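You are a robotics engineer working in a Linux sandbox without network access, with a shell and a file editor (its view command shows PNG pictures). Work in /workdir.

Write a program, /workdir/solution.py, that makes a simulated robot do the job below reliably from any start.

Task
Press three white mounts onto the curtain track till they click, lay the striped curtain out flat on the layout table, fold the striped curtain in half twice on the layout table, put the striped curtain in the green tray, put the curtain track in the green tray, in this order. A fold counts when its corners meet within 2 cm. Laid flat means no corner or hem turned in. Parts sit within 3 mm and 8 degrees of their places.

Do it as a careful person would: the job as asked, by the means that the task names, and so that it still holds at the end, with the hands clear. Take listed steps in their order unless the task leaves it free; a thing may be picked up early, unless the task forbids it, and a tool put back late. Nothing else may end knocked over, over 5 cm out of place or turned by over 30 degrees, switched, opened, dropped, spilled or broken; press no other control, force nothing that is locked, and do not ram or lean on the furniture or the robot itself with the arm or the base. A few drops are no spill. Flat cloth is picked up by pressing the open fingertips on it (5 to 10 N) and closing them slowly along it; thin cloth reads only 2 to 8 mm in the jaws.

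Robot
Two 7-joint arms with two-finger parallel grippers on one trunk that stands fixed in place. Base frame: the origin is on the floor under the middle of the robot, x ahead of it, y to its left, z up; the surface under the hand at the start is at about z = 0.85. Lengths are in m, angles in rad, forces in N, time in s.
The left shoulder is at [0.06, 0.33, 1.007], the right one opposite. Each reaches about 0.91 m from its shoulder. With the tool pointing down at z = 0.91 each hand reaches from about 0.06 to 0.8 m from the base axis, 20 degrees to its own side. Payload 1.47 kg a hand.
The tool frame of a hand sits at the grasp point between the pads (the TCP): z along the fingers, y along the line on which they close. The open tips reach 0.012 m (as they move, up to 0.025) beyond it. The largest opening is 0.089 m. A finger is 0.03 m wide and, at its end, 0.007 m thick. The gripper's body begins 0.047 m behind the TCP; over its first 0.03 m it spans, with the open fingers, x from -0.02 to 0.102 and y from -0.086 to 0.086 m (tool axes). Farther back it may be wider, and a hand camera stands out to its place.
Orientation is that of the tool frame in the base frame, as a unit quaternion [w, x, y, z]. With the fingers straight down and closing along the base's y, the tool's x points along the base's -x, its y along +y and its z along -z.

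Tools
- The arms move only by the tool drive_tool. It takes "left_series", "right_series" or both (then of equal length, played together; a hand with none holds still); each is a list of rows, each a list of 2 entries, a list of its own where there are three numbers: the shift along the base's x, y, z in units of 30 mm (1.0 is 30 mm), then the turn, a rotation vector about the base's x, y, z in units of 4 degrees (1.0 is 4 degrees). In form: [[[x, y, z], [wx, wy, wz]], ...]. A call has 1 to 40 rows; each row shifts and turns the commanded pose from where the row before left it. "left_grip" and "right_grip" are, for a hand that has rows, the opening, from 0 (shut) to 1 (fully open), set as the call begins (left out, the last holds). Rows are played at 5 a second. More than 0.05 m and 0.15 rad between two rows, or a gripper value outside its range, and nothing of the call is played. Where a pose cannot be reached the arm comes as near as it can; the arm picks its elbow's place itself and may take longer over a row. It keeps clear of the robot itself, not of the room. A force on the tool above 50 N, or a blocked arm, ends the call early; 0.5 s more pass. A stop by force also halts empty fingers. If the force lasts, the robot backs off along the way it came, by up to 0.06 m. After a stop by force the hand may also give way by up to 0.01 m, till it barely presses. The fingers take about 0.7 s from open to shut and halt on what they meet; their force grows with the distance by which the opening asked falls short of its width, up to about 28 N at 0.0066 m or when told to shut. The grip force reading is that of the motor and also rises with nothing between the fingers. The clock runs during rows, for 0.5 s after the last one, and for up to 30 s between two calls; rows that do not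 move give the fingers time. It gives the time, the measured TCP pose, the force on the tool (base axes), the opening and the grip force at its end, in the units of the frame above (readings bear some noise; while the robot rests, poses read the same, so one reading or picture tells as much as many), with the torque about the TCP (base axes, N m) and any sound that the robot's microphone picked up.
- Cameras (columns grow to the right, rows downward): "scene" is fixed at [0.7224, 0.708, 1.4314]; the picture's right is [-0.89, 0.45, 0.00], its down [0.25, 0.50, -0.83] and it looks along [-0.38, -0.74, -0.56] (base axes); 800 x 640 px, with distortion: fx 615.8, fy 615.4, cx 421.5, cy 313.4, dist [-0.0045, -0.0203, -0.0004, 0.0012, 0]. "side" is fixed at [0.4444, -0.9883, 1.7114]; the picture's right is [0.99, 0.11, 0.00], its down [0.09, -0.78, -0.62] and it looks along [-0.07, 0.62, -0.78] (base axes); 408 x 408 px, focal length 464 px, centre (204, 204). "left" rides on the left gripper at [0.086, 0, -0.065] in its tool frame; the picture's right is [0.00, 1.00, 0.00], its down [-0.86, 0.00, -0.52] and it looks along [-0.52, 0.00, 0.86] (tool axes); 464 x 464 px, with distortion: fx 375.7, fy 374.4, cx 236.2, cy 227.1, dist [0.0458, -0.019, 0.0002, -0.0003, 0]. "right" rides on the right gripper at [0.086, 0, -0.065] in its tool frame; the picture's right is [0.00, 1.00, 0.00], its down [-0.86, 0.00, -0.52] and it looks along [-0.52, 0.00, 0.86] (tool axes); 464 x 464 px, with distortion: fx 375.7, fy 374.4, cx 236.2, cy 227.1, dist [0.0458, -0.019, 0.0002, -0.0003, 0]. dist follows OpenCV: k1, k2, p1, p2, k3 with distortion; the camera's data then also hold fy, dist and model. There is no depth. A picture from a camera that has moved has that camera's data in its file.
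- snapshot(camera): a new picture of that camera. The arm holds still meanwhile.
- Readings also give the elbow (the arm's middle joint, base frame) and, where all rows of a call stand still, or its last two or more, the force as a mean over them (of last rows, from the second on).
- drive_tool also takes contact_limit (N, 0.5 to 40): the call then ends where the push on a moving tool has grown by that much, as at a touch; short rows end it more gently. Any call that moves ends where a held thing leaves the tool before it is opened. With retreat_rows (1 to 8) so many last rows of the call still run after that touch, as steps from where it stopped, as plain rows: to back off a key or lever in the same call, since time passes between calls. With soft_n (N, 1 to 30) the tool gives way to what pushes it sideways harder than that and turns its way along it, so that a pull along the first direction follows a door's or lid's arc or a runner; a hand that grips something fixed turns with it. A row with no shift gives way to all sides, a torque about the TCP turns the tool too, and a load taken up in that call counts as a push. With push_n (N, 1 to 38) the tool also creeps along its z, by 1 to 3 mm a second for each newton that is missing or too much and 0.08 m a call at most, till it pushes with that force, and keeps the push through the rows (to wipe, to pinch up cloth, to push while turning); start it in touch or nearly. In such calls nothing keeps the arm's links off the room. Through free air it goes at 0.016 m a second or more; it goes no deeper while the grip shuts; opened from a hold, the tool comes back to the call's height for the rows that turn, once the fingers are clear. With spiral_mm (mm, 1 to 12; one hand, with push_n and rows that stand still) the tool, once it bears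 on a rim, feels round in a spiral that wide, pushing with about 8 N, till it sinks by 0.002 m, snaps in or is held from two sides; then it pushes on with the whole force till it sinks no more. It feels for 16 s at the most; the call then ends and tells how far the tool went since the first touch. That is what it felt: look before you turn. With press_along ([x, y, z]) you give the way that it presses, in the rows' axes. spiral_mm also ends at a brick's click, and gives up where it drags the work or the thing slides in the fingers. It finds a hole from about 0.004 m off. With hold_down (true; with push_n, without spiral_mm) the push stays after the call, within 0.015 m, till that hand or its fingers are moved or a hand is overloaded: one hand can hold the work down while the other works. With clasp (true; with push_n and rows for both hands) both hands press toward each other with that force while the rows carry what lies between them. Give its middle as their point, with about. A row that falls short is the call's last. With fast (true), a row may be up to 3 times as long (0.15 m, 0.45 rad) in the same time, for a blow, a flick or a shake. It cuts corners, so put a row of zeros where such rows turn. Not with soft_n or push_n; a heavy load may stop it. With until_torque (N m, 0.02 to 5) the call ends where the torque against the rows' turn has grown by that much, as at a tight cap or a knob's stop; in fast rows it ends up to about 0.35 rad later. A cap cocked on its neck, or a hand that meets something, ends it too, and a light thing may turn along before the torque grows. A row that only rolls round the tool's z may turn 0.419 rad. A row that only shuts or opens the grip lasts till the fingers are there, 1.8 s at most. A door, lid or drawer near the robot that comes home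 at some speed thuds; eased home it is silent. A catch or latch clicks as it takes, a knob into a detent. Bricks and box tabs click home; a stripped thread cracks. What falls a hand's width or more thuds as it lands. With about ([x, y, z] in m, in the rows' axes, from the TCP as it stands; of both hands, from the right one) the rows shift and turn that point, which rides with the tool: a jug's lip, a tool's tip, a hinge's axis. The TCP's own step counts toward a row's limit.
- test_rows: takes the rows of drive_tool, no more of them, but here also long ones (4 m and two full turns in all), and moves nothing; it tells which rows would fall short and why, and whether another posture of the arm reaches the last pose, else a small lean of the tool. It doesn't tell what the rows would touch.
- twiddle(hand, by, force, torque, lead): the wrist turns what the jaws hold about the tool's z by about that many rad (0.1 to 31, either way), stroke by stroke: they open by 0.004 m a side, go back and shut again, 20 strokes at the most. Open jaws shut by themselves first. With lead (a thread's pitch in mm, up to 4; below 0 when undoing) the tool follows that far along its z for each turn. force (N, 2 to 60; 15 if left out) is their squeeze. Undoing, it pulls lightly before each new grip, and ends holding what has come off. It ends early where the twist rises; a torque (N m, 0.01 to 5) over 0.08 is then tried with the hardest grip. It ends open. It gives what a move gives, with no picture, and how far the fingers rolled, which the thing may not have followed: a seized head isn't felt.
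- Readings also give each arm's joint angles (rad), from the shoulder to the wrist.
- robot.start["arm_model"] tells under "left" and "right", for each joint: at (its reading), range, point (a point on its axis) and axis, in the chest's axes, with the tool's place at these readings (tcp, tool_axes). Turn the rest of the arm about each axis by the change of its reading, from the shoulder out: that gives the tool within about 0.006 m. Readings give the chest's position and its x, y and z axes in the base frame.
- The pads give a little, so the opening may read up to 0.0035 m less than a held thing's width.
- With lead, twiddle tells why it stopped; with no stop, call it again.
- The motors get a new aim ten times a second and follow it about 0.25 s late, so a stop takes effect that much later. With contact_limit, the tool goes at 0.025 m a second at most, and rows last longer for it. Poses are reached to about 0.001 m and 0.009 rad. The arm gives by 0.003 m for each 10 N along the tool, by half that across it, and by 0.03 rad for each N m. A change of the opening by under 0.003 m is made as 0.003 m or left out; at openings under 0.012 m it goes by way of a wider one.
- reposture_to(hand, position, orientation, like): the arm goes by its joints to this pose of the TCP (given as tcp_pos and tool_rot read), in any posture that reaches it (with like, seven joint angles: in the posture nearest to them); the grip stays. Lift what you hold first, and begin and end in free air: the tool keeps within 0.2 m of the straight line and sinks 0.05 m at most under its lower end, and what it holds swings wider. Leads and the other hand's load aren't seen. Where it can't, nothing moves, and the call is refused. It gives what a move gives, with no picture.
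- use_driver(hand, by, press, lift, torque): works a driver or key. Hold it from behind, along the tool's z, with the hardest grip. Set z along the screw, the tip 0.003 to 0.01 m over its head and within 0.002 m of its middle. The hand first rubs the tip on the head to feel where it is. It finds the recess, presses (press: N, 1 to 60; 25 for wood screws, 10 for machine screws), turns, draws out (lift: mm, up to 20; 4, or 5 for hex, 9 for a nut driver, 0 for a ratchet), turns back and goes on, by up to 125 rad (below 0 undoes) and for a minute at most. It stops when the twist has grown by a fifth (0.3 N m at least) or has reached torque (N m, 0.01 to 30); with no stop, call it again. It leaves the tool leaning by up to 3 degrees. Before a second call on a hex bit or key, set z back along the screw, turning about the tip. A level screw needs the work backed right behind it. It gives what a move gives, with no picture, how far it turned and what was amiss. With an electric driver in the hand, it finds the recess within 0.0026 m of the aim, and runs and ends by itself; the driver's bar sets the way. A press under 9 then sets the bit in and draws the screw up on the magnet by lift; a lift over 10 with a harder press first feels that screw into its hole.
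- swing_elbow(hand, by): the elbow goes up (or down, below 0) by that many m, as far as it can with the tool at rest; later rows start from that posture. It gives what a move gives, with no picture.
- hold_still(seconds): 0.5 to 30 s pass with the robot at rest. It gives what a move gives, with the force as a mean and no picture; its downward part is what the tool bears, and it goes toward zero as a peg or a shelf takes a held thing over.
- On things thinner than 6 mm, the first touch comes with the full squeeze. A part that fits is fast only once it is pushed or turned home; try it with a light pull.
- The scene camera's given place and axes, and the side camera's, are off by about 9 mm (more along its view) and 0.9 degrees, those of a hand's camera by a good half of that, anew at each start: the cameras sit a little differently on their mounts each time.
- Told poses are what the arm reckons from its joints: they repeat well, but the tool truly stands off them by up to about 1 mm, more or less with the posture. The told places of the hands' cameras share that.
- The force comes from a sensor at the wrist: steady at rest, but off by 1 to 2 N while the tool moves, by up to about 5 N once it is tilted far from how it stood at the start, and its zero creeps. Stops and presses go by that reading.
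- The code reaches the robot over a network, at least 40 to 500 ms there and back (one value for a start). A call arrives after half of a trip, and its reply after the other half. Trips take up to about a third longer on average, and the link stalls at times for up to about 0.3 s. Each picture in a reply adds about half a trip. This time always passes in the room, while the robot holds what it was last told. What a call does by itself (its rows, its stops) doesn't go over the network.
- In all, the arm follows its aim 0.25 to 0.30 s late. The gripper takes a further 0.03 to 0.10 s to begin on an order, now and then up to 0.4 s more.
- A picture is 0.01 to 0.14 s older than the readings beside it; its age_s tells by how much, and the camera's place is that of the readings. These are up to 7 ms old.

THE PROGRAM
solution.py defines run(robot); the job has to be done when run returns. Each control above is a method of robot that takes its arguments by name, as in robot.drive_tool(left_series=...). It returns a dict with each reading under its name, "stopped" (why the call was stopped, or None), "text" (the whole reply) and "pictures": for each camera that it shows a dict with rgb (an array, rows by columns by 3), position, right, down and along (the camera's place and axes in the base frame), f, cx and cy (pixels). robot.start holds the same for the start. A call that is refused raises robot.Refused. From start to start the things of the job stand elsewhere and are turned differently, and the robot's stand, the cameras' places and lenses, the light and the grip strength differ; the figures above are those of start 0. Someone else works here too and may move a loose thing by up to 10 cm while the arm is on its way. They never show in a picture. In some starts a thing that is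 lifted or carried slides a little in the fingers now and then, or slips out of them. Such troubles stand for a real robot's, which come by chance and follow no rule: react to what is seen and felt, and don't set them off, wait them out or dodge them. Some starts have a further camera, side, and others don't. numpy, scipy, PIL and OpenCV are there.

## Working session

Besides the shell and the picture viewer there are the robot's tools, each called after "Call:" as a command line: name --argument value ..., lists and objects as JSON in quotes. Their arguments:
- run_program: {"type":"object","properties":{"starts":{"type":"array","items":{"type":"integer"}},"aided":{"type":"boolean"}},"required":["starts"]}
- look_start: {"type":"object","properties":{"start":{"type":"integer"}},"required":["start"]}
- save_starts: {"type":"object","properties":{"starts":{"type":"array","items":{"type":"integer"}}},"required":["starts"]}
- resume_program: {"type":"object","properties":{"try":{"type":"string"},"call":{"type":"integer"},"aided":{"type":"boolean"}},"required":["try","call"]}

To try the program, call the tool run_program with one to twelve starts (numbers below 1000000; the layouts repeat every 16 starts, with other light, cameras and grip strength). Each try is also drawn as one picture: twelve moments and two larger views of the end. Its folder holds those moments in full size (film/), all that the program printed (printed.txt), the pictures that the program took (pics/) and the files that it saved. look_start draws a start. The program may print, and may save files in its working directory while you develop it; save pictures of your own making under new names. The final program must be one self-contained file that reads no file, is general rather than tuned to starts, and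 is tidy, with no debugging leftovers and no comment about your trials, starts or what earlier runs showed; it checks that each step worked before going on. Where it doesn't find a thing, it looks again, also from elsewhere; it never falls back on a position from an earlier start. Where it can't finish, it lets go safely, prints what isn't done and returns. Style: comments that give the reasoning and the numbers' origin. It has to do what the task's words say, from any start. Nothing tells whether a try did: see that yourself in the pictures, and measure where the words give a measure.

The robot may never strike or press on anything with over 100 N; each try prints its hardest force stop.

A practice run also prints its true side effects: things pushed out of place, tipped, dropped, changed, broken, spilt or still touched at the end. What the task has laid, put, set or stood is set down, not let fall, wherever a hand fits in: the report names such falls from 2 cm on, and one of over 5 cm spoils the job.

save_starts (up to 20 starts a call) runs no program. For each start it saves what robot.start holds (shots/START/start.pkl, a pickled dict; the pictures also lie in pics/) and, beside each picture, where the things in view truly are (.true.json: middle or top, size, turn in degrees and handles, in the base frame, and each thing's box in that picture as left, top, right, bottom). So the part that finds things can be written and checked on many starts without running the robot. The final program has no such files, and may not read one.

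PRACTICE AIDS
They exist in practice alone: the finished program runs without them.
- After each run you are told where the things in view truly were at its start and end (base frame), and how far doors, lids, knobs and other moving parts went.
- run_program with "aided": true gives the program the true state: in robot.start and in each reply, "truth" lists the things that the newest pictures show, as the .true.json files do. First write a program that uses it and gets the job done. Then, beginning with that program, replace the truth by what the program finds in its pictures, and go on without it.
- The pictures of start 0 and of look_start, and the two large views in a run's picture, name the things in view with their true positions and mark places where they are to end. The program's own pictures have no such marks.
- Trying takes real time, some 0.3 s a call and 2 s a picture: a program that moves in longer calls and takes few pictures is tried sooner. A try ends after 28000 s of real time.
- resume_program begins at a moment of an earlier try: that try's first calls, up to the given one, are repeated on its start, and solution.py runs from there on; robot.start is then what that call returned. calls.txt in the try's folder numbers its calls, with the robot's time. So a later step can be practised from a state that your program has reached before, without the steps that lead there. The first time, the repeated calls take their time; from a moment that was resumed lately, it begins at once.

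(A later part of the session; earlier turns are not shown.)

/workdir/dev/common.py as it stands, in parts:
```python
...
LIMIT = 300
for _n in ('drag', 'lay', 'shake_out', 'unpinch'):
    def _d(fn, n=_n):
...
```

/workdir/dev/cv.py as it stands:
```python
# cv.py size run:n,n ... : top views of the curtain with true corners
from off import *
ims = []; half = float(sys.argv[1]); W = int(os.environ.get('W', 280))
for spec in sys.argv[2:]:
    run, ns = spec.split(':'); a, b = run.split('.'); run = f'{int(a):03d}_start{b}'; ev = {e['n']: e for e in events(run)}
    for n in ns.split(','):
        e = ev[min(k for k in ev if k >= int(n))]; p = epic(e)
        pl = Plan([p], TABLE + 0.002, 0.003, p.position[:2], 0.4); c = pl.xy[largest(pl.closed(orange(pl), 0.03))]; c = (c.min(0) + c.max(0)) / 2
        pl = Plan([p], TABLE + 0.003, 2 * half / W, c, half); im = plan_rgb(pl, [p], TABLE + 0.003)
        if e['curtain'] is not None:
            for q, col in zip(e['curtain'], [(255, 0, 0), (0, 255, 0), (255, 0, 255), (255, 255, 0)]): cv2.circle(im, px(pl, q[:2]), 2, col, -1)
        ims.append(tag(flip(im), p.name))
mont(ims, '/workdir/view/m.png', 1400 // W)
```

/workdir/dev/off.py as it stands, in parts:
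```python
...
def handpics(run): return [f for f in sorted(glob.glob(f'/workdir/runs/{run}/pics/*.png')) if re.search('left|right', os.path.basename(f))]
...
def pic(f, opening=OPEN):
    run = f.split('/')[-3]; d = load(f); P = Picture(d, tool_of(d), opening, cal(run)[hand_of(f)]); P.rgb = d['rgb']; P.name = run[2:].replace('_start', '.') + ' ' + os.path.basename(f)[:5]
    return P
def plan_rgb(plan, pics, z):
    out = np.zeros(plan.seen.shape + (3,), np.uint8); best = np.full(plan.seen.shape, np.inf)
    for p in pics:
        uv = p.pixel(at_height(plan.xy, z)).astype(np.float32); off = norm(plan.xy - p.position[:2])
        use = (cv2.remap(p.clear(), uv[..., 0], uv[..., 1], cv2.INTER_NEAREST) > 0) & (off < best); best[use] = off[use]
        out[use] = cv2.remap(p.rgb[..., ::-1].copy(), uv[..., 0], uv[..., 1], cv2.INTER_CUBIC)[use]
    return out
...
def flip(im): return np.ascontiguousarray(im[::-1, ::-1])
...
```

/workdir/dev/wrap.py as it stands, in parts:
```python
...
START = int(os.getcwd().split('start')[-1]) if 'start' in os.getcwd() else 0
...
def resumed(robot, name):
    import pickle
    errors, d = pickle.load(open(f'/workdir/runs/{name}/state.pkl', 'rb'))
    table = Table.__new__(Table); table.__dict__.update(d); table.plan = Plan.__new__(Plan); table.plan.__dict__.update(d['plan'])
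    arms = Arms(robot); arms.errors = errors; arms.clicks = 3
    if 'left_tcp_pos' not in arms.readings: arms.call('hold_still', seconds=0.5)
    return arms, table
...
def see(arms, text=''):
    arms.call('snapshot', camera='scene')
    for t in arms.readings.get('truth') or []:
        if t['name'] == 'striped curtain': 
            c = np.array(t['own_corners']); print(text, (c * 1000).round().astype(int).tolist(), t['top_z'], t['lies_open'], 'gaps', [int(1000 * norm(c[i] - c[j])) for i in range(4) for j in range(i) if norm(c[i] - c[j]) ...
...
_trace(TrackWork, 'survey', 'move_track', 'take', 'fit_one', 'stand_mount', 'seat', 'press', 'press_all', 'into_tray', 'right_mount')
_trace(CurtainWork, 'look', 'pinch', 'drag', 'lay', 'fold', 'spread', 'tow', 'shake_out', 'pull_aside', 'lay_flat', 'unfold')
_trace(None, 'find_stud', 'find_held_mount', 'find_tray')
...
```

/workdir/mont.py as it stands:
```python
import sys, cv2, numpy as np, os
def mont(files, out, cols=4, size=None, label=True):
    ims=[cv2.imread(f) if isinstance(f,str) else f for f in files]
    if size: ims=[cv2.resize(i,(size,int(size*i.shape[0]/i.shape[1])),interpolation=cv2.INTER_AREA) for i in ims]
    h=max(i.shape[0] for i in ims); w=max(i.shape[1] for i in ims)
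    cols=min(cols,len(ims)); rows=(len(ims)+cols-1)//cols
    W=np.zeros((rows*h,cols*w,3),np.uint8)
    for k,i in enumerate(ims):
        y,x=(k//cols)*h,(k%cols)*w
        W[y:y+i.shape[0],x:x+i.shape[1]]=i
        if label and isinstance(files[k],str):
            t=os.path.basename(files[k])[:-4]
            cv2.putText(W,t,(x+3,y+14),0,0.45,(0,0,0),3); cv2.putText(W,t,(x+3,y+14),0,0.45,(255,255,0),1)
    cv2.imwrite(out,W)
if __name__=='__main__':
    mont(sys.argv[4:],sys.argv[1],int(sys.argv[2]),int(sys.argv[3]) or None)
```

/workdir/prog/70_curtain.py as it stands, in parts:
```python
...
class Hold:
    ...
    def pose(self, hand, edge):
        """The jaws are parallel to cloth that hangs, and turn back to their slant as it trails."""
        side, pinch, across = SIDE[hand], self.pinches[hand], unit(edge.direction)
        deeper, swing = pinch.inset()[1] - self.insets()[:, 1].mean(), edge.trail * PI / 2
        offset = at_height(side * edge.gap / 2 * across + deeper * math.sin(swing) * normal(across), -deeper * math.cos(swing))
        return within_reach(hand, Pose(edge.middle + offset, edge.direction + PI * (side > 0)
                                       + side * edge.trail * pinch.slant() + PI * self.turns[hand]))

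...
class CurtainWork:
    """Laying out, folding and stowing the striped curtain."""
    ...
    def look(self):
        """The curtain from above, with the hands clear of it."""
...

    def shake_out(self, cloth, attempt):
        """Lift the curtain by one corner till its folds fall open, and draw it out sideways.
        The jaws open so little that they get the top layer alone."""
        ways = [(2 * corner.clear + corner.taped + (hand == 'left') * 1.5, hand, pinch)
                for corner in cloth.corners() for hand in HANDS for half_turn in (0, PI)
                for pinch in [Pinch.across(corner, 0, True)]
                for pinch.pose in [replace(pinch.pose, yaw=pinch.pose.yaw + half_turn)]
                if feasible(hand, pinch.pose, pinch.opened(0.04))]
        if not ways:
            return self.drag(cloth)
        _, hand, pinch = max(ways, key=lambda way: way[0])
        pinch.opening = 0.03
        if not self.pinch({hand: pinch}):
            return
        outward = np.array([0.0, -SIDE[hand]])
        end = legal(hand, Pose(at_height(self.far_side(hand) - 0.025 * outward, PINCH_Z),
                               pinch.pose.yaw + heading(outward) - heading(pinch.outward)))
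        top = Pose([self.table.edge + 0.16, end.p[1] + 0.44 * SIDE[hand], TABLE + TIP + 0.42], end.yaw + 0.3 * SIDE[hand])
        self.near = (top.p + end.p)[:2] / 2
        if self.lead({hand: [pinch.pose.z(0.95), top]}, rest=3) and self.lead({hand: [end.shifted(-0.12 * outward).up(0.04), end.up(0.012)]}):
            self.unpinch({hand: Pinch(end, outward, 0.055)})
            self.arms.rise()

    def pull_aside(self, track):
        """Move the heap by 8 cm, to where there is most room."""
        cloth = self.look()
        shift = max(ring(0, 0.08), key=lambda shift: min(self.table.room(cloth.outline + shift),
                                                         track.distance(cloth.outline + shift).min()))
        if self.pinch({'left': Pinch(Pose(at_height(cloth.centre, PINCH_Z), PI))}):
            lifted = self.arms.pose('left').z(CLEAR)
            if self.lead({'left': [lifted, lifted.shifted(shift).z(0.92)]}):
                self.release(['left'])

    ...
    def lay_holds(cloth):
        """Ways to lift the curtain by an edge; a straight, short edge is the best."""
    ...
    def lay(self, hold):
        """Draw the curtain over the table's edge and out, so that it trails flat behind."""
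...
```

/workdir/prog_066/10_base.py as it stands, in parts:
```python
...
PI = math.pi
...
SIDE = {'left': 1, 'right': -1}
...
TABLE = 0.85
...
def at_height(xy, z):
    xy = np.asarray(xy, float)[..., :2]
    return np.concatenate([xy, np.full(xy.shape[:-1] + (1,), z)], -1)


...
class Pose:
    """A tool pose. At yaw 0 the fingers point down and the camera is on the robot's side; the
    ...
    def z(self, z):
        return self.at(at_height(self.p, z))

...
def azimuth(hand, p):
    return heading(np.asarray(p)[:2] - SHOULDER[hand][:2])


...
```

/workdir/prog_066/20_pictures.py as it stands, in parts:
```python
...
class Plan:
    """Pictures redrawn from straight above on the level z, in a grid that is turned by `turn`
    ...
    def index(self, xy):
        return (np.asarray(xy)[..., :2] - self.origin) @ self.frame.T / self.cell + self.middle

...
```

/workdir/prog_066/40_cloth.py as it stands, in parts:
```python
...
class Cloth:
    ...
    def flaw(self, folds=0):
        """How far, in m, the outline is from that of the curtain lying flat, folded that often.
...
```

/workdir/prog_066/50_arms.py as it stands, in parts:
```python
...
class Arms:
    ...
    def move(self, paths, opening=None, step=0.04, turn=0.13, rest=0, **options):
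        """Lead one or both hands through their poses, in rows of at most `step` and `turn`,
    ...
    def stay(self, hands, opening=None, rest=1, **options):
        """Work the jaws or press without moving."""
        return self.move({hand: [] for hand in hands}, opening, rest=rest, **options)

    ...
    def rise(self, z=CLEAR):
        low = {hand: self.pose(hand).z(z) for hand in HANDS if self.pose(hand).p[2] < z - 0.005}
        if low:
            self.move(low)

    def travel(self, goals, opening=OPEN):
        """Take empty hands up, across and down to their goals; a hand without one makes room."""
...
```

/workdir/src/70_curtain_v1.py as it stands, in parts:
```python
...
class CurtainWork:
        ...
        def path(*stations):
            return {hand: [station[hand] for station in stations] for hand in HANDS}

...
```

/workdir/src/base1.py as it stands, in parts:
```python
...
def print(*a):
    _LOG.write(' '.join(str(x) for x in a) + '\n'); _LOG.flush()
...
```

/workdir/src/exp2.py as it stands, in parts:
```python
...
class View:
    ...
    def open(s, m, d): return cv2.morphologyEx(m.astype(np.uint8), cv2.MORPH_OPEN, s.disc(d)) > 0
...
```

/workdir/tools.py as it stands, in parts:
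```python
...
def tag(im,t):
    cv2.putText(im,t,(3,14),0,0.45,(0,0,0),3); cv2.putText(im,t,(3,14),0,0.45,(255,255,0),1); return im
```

View /workdir/view/m.png

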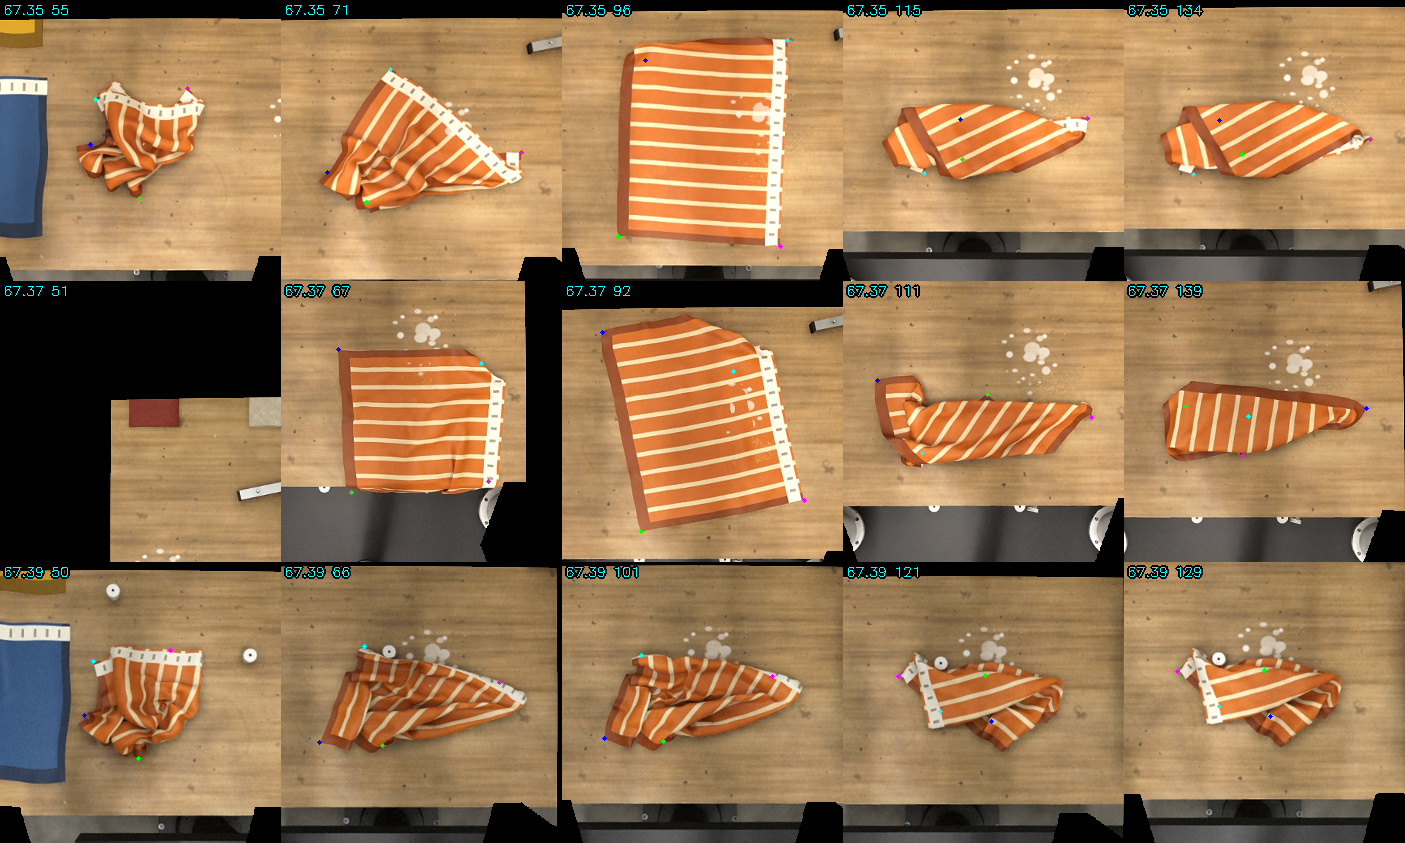

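```bash
cd /workdir/dev; for r in 058 059 060 061 062 063 064 065 066 067; do for d in ../runs/${r}_start*; do [ -f $d/log.txt ] && echo -n "$(basename $d | sed 's/_start/./'):$(grep -E '^> (lay|drag|shake_out|fold|tow)( |$)' $d/log.txt | cut -c3 | tr -d '\n') "; done; echo; done; cat off.py t21.py; cat f6.py
```

```text
058.11:dlssssssssssssss 058.12:dlssssllt 058.13:dllt 058.14:dlt 058.15:dllssssssssssssss 058.16:dllllsssssssssss 058.17:dllllsllssssss 058.22: 058.25:dllllsssssssssss 058.3:dllt 058.5:dllllsllllssssss 058.7:dlsssslllt 
059.0:dll 059.1:dl 059.10:dll 059.11:dll 059.12:dlll 059.15:dll 059.2:dll 059.4:dll 059.5:dl 059.6:dl 059.8:dll 059.9:dlll 
060.13:dlfft 060.14:dlfft 060.16:dlll 060.17:dlfft 060.18:dlff 060.20:dllfft 060.22:dlfft 060.24:dlfff 060.25:d 060.26:dlfft 060.3:d 060.7:dlfft 
061.7:ff 
062.7: 
063.13:dlff 063.14:dlfft 063.16:dllfft 063.17:dlff 063.18:dlfft 063.20:dlff 063.22:dlfft 063.24:dlff 063.25:dlfft 063.26: 063.3:d 063.7:dlfft 
064.13:dlfft 064.14:dlfft 064.16:dlll 064.17:dlfft 064.18:dlfft 064.20:dlfft 064.22:dlfft 064.24:dlfft 064.25:dlfft 064.26:dlff 064.3:dlfft 064.7:dlfft 
065.13:dlffsslsslsss 065.14:dlffssssslsl 065.16:dlfffsssssslssl 065.17:dlffslsslslss 065.18:dlffslsslslssl 065.20:dlffsslsssslss 065.22:dlffsslssssss 065.24:dlfffsslslssls 065.25:dlslffslsssss 065.26:dlffslssssss 065.3:dlffsslssssssls 065.7: 
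066.13:dlsslssl 066.14:dlfft 066.16: 066.17:dlfft 066.18:dlfft 066.20:dlfft 066.22:dlfft 066.24:dlfft 066.25:dlfft 066.26:dlfft 066.3: 066.7:dlfft 
067.32:dlfft 067.33:dlfft 067.34:dllfft 067.35:dlssss 067.36:dlfft 067.37:dlssls 067.38:dlfft 067.39:dlslss 067.40:dlfft 067.41:dlfft 067.42:dlfft 067.43:dlfft 
# offline helpers: load saved pictures as Picture objects
import sys, glob, os, json, re, pickle, time, ast
sys.path.insert(0, '/workdir')
for _f in sorted(glob.glob('/workdir/prog/*.py')): exec(compile(open(_f).read(), _f, 'exec'))
def log(*a):
    if os.environ.get('V'): print(*a)
from tools import load, tag, highs
from mont import mont
def tool_of(d):
    r, dn, al = (np.array(d[k], float) for k in ('right', 'down', 'along'))
    x = -0.857 * dn - 0.515 * al; z = -0.515 * dn + 0.857 * al
    p = d['position'] - 0.086 * x + 0.065 * z
    n = math.hypot(z[0], z[1]); lean = z[:2] / max(n, 1e-9) * math.atan2(n, -z[2])
    F = Pose(p, 0, lean).axes().T @ np.array([x, r, z]).T
    return Pose(p, -math.atan2(F[1, 0], F[0, 0]), lean)
def hand_of(f): return 'right' if 'right' in os.path.basename(f) else 'left'
def handpics(run): return [f for f in sorted(glob.glob(f'/workdir/runs/{run}/pics/*.png')) if re.search('left|right', os.path.basename(f))]
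_cal = {}
def cal(run):
    p = f'/workdir/runs/{run}/cal.pkl'
    if not os.path.exists(p):
        shots = [(hand_of(f), Picture(load(f), tool_of(load(f)), OPEN)) for f in (handpics(run)[:8] if run < '007' else handpics(run)[2:10])]
        pickle.dump(camera_errors(shots), open(p, 'wb'))
    return pickle.load(open(p, 'rb'))
def pic(f, opening=OPEN):
    run = f.split('/')[-3]; d = load(f); P = Picture(d, tool_of(d), opening, cal(run)[hand_of(f)]); P.rgb = d['rgb']; P.name = run[2:].replace('_start', '.') + ' ' + os.path.basename(f)[:5]
    return P
def plan_rgb(plan, pics, z):
    out = np.zeros(plan.seen.shape + (3,), np.uint8); best = np.full(plan.seen.shape, np.inf)
    for p in pics:
        uv = p.pixel(at_height(plan.xy, z)).astype(np.float32); off = norm(plan.xy - p.position[:2])
        use = (cv2.remap(p.clear(), uv[..., 0], uv[..., 1], cv2.INTER_NEAREST) > 0) & (off < best); best[use] = off[use]
        out[use] = cv2.remap(p.rgb[..., ::-1].copy(), uv[..., 0], uv[..., 1], cv2.INTER_CUBIC)[use]
    return out
def px(plan, xy): return tuple(int(v) for v in np.round(plan.index(xy)[::-1]))
def flip(im): return np.ascontiguousarray(im[::-1, ::-1])
def truth(n):
    T = {}
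    for f in glob.glob(f'/workdir/shots/{n % 16}/pics/*.true.json'):
        d = json.load(open(f)); d = d if isinstance(d, list) else d.get('things', d)
        for t in d: T[(t['name'], str(t.get('centre', t.get('top'))))] = t
    return list(T.values())

def events(run):
    """snapshots of a dev run: dicts with n, file, opening, truth, before (trace lines before), after"""
    files = [f for f in handpics(run) if not os.path.basename(f).startswith('000')]; out = []; w = {'l': OPEN, 'r': OPEN}; stage = []; cur = None
    for l in open(f'/workdir/runs/{run}/log.txt'):
        m = re.match(r'\[(\d+) (\w+)', l)
        if m:
            cur = None
            for h in ('left', 'right'):
                g = re.search(h + r"_grip': ([\d.]+)", l)
                if g: w[h[0]] = float(g.group(1)) * OPEN
            for h, v in re.findall(r'\| ([lr]) \[[^\]]*\] F\[[^\]]*\] w([\d.]+)', l): w[h] = float(v)
            if m.group(2) == 'snaps' and 'scene' not in l:
                f = files[len(out)]; cur = dict(n=int(m.group(1)), file=f, opening=w[hand_of(f)[0]], after=[], stage=stage[-1] if stage else '', run=run, mounts=[], track=None, curtain=None); out.append(cur)
        elif l.startswith('   J'): pass
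        elif l.startswith('   T curtain'):
            if cur: cur['curtain'] = np.array(ast.literal_eval(l[l.index('[['):l.index(']]') + 2]))
        elif l.startswith('   T'):
            for name, c, y, t in re.findall(r'(track|mount) (\[[^\]]*\]) y(\S+) t(\d+)', l) if cur else []:
                v = (np.array(ast.literal_eval(c)), math.radians(float(y)), int(t))
                if name == 'track': cur['track'] = v
                else: cur['mounts'].append(v)
        else:
            if l.startswith('>') and not l.startswith('> find'): stage.append(l.split()[1])
            if cur: cur['after'].append(l.strip())
    return out
def epic(e):
    p = pic(e['file'], e['opening']); p.name = e['run'][1:].replace('_start', '.') + ' %d' % e['n']; return p
def runs(*prefixes): return [os.path.basename(r) for p in prefixes for r in sorted(glob.glob(f'/workdir/runs/{p}_start*'), key=lambda r: int(r.split('start')[-1]))]
def nums(l): return np.array([float(x) for x in re.findall(r'-?\d+\.\d*(?:e-?\d+)?', l)])
from off import *
def table_of(run):
    p = f'/workdir/runs/{run}/table.pkl'
    if not os.path.exists(p):
        ev = events(run); k = [i for i, e in enumerate(ev) if any(a.startswith('< cloth') for a in e['after'])][0]
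        sv = [i for i, e in enumerate(ev[:k]) if any(a.startswith('< scene') for a in e['after'])][-1]
        T = Table([epic(e) for e in ev[sv - 2:sv + 1]]); d = dict(T.__dict__); d['plan'] = dict(T.plan.__dict__); pickle.dump(d, open(p, 'wb'))
    d = pickle.load(open(p, 'rb')); T = Table.__new__(Table); T.__dict__.update(d); T.plan = Plan.__new__(Plan); T.plan.__dict__.update(d['plan']); return T
def show(c, p, e, half=0.25, W=460):
    im = plan_rgb(c.plan, [p], TABLE + 0.002); im[c.tape] = im[c.tape] // 2 + np.array([0, 100, 0], np.uint8)
    for q in c.outline[c.sure][::2]: cv2.circle(im, px(c.plan, q), 0, (0, 0, 0))
    for k in c.corners(): cv2.circle(im, px(c.plan, k.xy), 8, (0, 255, 255), 2)
    i, j = np.round(c.plan.index((c.outline.min(0) + c.outline.max(0)) / 2)).astype(int); n = int(half * 1000)
    im = cv2.copyMakeBorder(im, n, n, n, n, cv2.BORDER_CONSTANT)[i:i + 2 * n, j:j + 2 * n]
    return tag(cv2.resize(flip(im), (W, W)), p.name)
if __name__ == '__main__':
    ims = []
    for spec in sys.argv[1:]:
        run, ns = spec.split(':'); a, b = run.split('.'); run = f'{int(a):03d}_start{b}'; ev = {e['n']: e for e in events(run)}
        for n in ns.split(','):
            e = ev[int(n)]; p = epic(e); c = Cloth([p], e['curtain'][:, :2].mean(0), table_of(run)); ims.append(show(c, p, e))
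    mont(ims, '/workdir/view/m.png', 3)
# table of F2 results: f6.py 065 066
import sys, re, ast, glob, numpy as np
np.set_printoptions(legacy='1.25')
for run in sys.argv[1:]:
  for f in sorted(glob.glob(f'/workdir/runs/{run}_start*/log.txt')):
    var = ([l.strip()[4:] for l in open(f) if l.startswith('VAR')] + [''])[0]
    k = 0; on = False; rec = []
    for l in open(f):
        if l.startswith('> fold '): k += 1; on = True; rec.append(dict(first=None, hang=None, last=None, tries=0, w=None, ws=[]))
        elif l.startswith('> look'): on = False
        if not on: continue
        r = rec[-1]
        if l.startswith('['): cur = {h: (np.array(ast.literal_eval(p)) * 1000 - (0, 0, 875), round(float(w) * 1000, 1)) for h, p, w in re.findall(r'\| ([lr]) (\[[^\]]*\]) F\[[^\]]*\] w([\d.]+)', l)}; line = l
        if l.startswith('   T curtain'):
            c = np.array(ast.literal_eval(l[l.index('[['):l.index(']]') + 2])) * 1000 - (0, 0, 850)
            if r['first'] is None: r['first'] = c
            if len(cur) == 2 and all(w < 12 for _, w in cur.values()) and 5 < max(p[2] for p, _ in cur.values()) < 16 and 'push_n' not in line and r['hang'] is None: r['ws'].append([w for _, w in cur.values()])
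            if c[:, 2].max() < 0 and c[:, 2].min() < -15: r['hang'] = c; r['w'] = [w for _, w in cur.values()]
            r['last'] = c
    I = lambda v: str(np.round(v).astype(int).tolist()).replace(' ', '')
    for i, r in enumerate(rec):
        c0, h, c = r['first'], r['hang'], r['last']
        if h is None or np.linalg.norm(c0[0] - c0[1]) > 60 or np.linalg.norm(c0[0] - c0[3]) < 200: continue
        mp = max(np.linalg.norm(c[i] - c[j]) for i in range(4) for j in range(i))
        print(f.split('/')[-2].replace('_start', '.'), var[:26].ljust(26), 'F1 10', I((c0[1] - c0[0])[:2]), '23', I((c0[2] - c0[3])[:2]), 'w', str(r['ws']).replace(' ', ''), 'hang z', I(h[1:, 2] - h[0, 2]), 'end x', I(c[1:, 0] - c[0, 0]), 'y', I(c[1:, 1] - c[0, 1]), 'max %d' % mp)
```

```bash
cd /workdir; cp -r prog prog_067; python3 - <<'PY'
import re
p='prog/70_curtain.py'; s=open(p).read()
a=s.index('    def shake_out(self'); b=s.index('    def pull_aside(')
s=s[:a]+'''    def swivel(self, cloth, turn):
        """Turn the spread curtain under the open fingertips, in the middle of the free space."""
        arms, goal = self.arms, np.array([self.table.edge + 0.24, 0.04])
        hand = 'left' if cloth.centre[1] > 0 else 'right'
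        yaw = azimuth(hand, goal) + SIDE[hand] * PI - turn / 2
        start = Pose(at_height(cloth.centre, TABLE + 0.018), yaw)   # open tips reach 13 mm
        arms.travel({hand: start.z(0.94)})
        arms.move({hand: start})
        arms.stay([hand], rest=2, push_n=5)
        arms.move({hand: Pose(at_height(goal, arms.pose(hand).p[2]), yaw + turn)}, push_n=5)
        arms.rise()
        self.near = goal

'''+s[b:]
open(p,'w').write(s)
PY
cat > dev/var22.py <<'EOF'
exec(open('/workdir/dev/common.py').read().replace("'shake_out', ", "'swivel', "))
def run(robot):
    global LIMIT
    LIMIT = 9999
    arms, table = resumed(robot, f'067_start{START}')
    W = CurtainWork(arms, table); W.handled = True; W.near = np.array([0.48, 0.0])
    c = W.look(); see(arms, 'before')
    W.swivel(c, PI); c = W.look(); see(arms, 'swivelled')
    ways = list(W.lay_holds(c)); print([round(h.cost, 2) for h in ways])
    if ways:
        W.lay(min(ways, key=lambda h: h.cost)); c = W.look(); see(arms, 'laid'); print(c.flaw())
EOF
sed -i "s/'shake_out', 'pull_aside'/'swivel', 'pull_aside'/" dev/wrap.py; sed -i "s/'shake_out', /'swivel', /" dev/common.py; dev/build.sh dev/var22.py; ls runs/067_start35
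```

```text
cal.pkl
calls.txt
film
film.png
log.txt
pics
printed.txt
solution.py
state.pkl
```

Call:
resume_program --try "067_start35" --call 96 --aided true

```text
start 35: the program ran to its end; ended at 239 s after 34 calls; force stops 0; side effects: kit mount1 on the floor; picture: runs/068_start35/film.png
truly, at the start (base frame, m): curtain track middle [0.748, -0.176, 0.86], turned -77.0 degrees; track mount middle [0.738, 0.171, 0.861], turned -24.0 degrees; track mount middle [0.525, -0.139, 0.861], turned 91.0 degrees; track mount middle [0.64, -0.133, 0.861], turned 108.0 degrees; striped curtain middle [0.504, 0.218, 0.866], its own corners [[0.503, 0.311, 0.851], [0.395, 0.213, 0.851], [0.615, 0.116, 0.851], [0.593, 0.3, 0.851]], 25% lying open; layout table top [0.54, -0.15, 0.85], turned -90.0 degrees; green tray top [0.485, -0.53, 0.854], turned -90.0 degrees
truly, at the end (base frame, m): curtain track middle [0.74, -0.41, 0.86], turned -79.0 degrees; track mount middle [0.196, 0.097, 0.057], turned -48.0 degrees; track mount middle [0.197, -0.468, 0.011], turned 144.0 degrees; track mount middle [0.192, -0.099, 0.057], turned 118.0 degrees; striped curtain middle [0.455, 0.008, 0.851], its own corners [[0.292, 0.21, 0.851], [0.296, -0.195, 0.851], [0.619, -0.194, 0.851], [0.606, 0.193, 0.851]], 96% lying open; layout table top [0.54, -0.15, 0.85], turned -90.0 degrees; green tray top [0.485, -0.53, 0.854], turned -90.0 degrees; kit tray middle [0.485, -0.53, 0.867], turned -90.0 degrees
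before [[661, 121, 853], [309, 175, 851], [290, -149, 851], [702, -163, 852]] 0.873 0.95 gaps []
sswivelled [[363, 163, 851], [370, -81, 851], [618, -130, 851], [616, 136, 851]] 0.887 0.52 gaps []
[1.05, 2.05]
lulaid [[292, 210, 851], [296, -195, 851], [619, -194, 851], [606, 193, 851]] 0.869 0.96 gaps []
0.032089339099140635
```

```bash
cd /workdir/dev; cp ../runs/067_start35/cal.pkl ../runs/068_start35/; python3 ls.py 068_start35 -c -a | cut -c1-250 | head -60; ls ../runs/068_start35/pics; cat > rv.py <<'EOF'
# rv.py run : top views of all hand pictures of a (resumed) run
from off import *
ims = []
for run in sys.argv[1:]:
    for f in handpics(run):
        if os.path.basename(f).startswith('000'): continue
        p = pic(f); pl = Plan([p], TABLE + 0.003, 0.64 / 350, (0.5, 0.0), 0.32); ims.append(tag(flip(plan_rgb(pl, [p], TABLE + 0.003)), p.name))
mont(ims[-12:], '/workdir/view/m.png', 4)
EOF
python3 rv.py 068_start35
```

```text
 [1 drive l4 r4 {fast: True g: 1.0 g: 1.0} t=177]
    T curtain [[.661 .121 .853] [.309 .175 .851] [.29 -.149 .851] [.702 -.163 .852]] top .873 open .95
 [2 snaps {camera: left} t=177]
2 < cloth flaw .025 rag .016 box [[.288 -.148] [.71 -.167] [.694 .164] [.312 .181]] corners [([.29 -.149] 1 1 ([.704 -.164] 1 1 ([.312 .176] 0 1]
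 [3 snaps {camera: scene} t=177]
3 > swivel 3.1415
 [4 drive l11 r11 {fast: True g: 1.0 g: 1.0} t=181]
 [5 drive l2 {} t=182] | l [.5004 .005 .9395] F[.4 -.9 .3] w.0885 gf0.0
 [6 drive l2 {} t=184] | l [.501 .0045 .868] F[.3 -.9 .3] w.0885 gf0.1
 [7 drive l2 {push_n: 5} t=185] | l [.5013 .0047 .8641] F[.2 -.8 .5] w.0885 gf0.1
 [8 drive l25 {push_n: 5} t=191] | l [.4895 .0388 .8629] F[.2 -.4 6.1] w.0891 gf1.9
    T curtain [[.364 .163 .851] [.368 -.079 .851] [.614 -.129 .851] [.615 .129 .851]] top .882 open .51
 [9 drive l3 {} t=192]
    T curtain [[.363 .163 .851] [.37 -.081 .851] [.618 -.13 .851] [.616 .136 .851]] top .887 open .52
 [10 drive l9 r9 {fast: True g: 1.0 g: 1.0} t=195]
 [11 snaps {camera: left} t=195]
11 < cloth flaw .126 rag .019 box [[.386 -.086] [.622 -.14] [.599 .165] [.33 .19]] corners [([.37 -.079] 0 1 ([.617 -.129] 1 1 ([.618 .139] 1 1 ([.342 .164] 0 0]
 [12 snaps {camera: scene} t=195]
12 > lay
12 > pinch
 [13 drive l9 r9 {fast: True g: .45 g: .45} t=200]
 [14 drive l2 r2 {} t=201] | l [.5842 .1223 .9457] F[.3 -.8 .7] w.0405 gf0.0 | r [.608 -.1199 .9447] F[-.1 .4 .3] w.0399 gf0.1
 [15 drive l3 r3 {} t=202] | l [.5841 .1228 .8787] F[.2 -.8 .4] w.0405 gf0.0 | r [.608 -.1187 .8798] F[.5 .3 .6] w.0405 gf0.0
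 [16 drive l2 r2 {push_n: 7} t=204] | l [.5844 .1221 .8755] F[-.3 -.8 3.9] w.0405 gf0.1 | r [.6084 -.1184 .8757] F[.2 -.1 3.0] w.0405 gf0.9
 [17 drive l1 r1 {push_n: 7 g: .34 g: .34} t=205] | l [.5804 .1208 .8761] F[1.6 -1.6 5.2] w.0276 gf0.1 | r [.6044 -.1153 .8763] F[.5 .4 5.3] w.0273 gf1.1
    T curtain [[.363 .163 .851] [.37 -.081 .851] [.613 -.126 .85] [.607 .134 .851]] top .887 open .52
 [18 drive l1 r1 {push_n: 7 g: .22 g: .22} t=207] | l [.5757 .1197 .8762] F[2.2 -.2 7.3] w.018 gf0.2 | r [.6011 -.1125 .8762] F[.4 -.2 5.5] w.0177 gf0.0
    T curtain [[.363 .163 .851] [.369 -.081 .851] [.606 -.119 .85] [.598 .131 .851]] top .886 open .52
 [19 drive l1 r1 {push_n: 7 g: .11 g: .11} t=208] | l [.5703 .1162 .876] F[1.7 .0 6.8] w.0075 gf0.4 | r [.5977 -.1089 .8759] F[1.4 -.4 5.0] w.0075 gf0.1
    T curtain [[.363 .163 .851] [.369 -.081 .851] [.599 -.112 .855] [.588 .126 .851]] top .887 open .51
 [20 drive l1 r1 {push_n: 7 g: .0 g: .0} t=210] | l [.5644 .1136 .8757] F[1.5 -.8 5.8] w.0021 gf16.6 | r [.5942 -.105 .8759] F[1.1 -1.2 6.9] w.0015 gf16.5
    T curtain [[.363 .163 .851] [.369 -.081 .851] [.593 -.106 .856] [.58 .121 .851]] top .886 open .5
 [21 drive l3 r3 {} t=211] | l [.5631 .1133 .8795] F[.3 -.8 .3] w.0021 gf16.6 | r [.5925 -.1049 .8791] F[.5 .2 .1] w.0015 gf16.0
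    T curtain [[.363 .163 .851] [.369 -.081 .851] [.592 -.106 .859] [.578 .121 .851]] top .887 open .5
 [22 drive l22 r22 {} t=216] | l [.2044 .1047 1.1823] F[.4 -.8 .4] w.0021 gf16.8 | r [.2054 -.1046 1.2013] F[.0 .4 .0] w.0015 gf15.7
    T curtain [[.19 .198 .905] [.171 -.162 .879] [.206 -.106 1.181] [.214 .105 1.142]] top 1.186 open .16
 [23 drive l2 r2 {contact_limit: 3} t=220] | l [.205 .1761 1.1835] F[.2 -2.7 .6] w.0021 gf16.8 | r [.2042 -.1765 1.1998] F[.2 2.0 .0] w.0015 gf16.3
    T curtain [[.212 .208 .897] [.2 -.175 .877] [.205 -.178 1.18] [.215 .176 1.143]] top 1.185 open .11
 [24 drive l4 r4 {} t=222] | l [.2051 .1749 1.1133] F[.3 -1.8 .5] w.0021 gf16.4 | r [.2058 -.175 1.1305] F[.4 1.3 .7] w.0015 gf15.5
    T curtain [[.212 .21 .826] [.203 -.178 .805] [.206 -.176 1.11] [.215 .175 1.073]] top 1.116 open .11
 [25 drive l17 r17 {} t=226] | l [.5836 .1746 .8879] F[.0 -1.1 .7] w.0021 gf17.2 | r [.5997 -.1741 .8892] F[.0 .4 .0] w.0015 gf16.1
    T curtain [[.291 .21 .851] [.295 -.195 .851] [.599 -.175 .869] [.592 .184 .851]] top .881 open .95
25 > spread
 [26 drive l1 r1 {} t=227] | l [.583 .1744 .8799] F[.4 -1.1 .7] w.0021 gf16.9 | r [.6009 -.1741 .8798] F[.3 1.1 1.0] w.0015 gf15.5
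    T curtain [[.291 .21 .851] [.295 -.195 .851] [.6 -.175 .86] [.595 .186 .851]] top .873 open .95
 [27 drive l2 r2 {push_n: 4} t=228] | l [.5832 .1742 .8771] F[.2 -.7 .7] w.0021 gf16.1 | r [.6004 -.1741 .8777] F[.2 .6 1.9] w.0015 gf15.7
 [28 drive l1 r1 {push_n: 4 g: .22 g: .22} t=230] | l [.5903 .1811 .8771] F[.5 -1.0 .6] w.0201 gf0.0 | r [.6073 -.1811 .877] F[.1 .3 .4] w.0195 gf0.1
    T curtain [[.292 .21 .851] [.296 -.195 .851] [.613 -.188 .856] [.605 .193 .851]] top .869 open .96
 [29 drive l1 r1 {push_n: 4 g: .45 g: .45} t=232] | l [.597 .1884 .8763] F[.1 -.8 .5] w.0399 gf0.0 | r [.615 -.1884 .8758] F[.3 .3 .6] w.0399 gf0.0
    T curtain [[.292 .21 .851] [.296 -.195 .851] [.621 -.195 .851] [.606 .193 .851]] top .869 open .97
 [30 drive l1 r1 {push_n: 4 g: .67 g: .67} t=233] | l [.6056 .1947 .874] F[.3 -.8 .8] w.06 gf0.0 | r [.6218 -.1947 .874] F[.2 .3 .3] w.06 gf0.1
    T curtain [[.292 .21 .851] [.296 -.195 .851] [.619 -.194 .851] [.606 .193 .851]] top .869 open .96
 [31 drive l3 r3 {} t=235]
 [32 drive l11 r11 {fast: True g: 1.0 g: 1.0} t=238]
 [33 snaps {camera: left} t=238]
33 < cloth flaw .032 rag .021 box [[.289 -.192] [.626 -.197] [.615 .208] [.29 .217]] corners [([.295 -.193] 0 1 ([.621 -.195] 1 1 ([.626 .158] 1 0 ([.607 .19] 1 0 ([.294 .212] 0 1]
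 [34 snaps {camera: scene} t=238]
34 END cpu 2.7513
122_left.json
122_left.png
124_left.json
124_left.png
125_scene.json
125_scene.png
134_left.json
134_left.png
135_scene.json
135_scene.png
159_left.json
159_left.png
160_scene.json
160_scene.png
```

View /workdir/view/m.png

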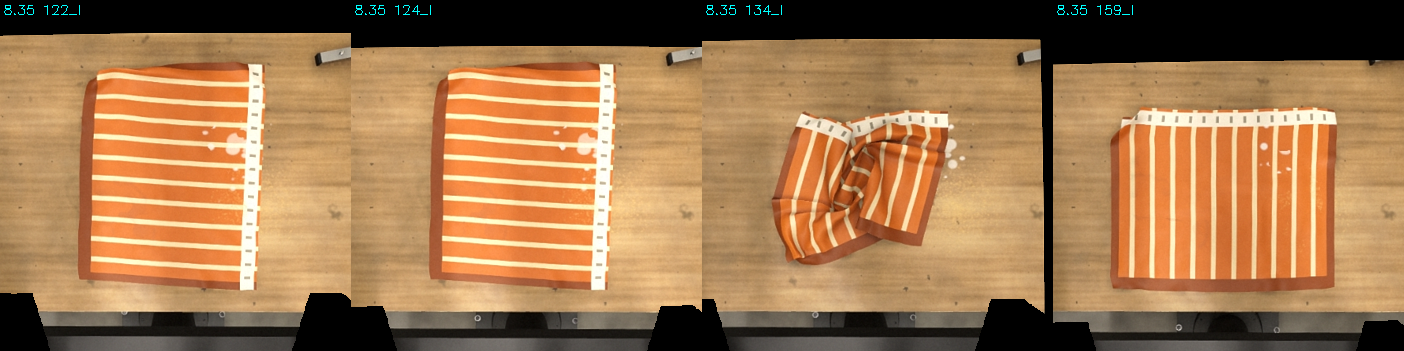

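```bash
cd /workdir/dev; for r in 060_start16 060_start20 063_start16 064_start16 066_start13 067_start34; do echo $r $(python3 ls.py $r -c | grep '< cloth' | awk '{printf "%s:%s ", $1, $5}'); done
```

```text
060_start16 138:.236 154:.197 175:.047 196:.047 217:.046
060_start20 115:.205 133:.144 156:.017 179:.007 179:.007 202:.132 227:.173 245:.180
063_start16 230:.236 246:.200 267:.018 289:.021 289:.021 307:.126 327:.202 347:.202
064_start16 127:.234 143:.141 164:.040 185:.045 206:.052
066_start13 135:.258 151:.111 172:.038 200:.164 228:.185 243:.215 262:.212 279:.135
067_start34 53:.218 69:.179 90:.037 111:.009 111:.009 127:.121 145:.199 155:.195 173:.208
```

```bash
cd /workdir/dev; W=280 python3 cv.py 0.26 60.16:154,175,196 60.20:133,156 63.16:246,267,289 64.16:143,164 66.13:151,172 67.34:69,90,111
```

```text
(no output)
```

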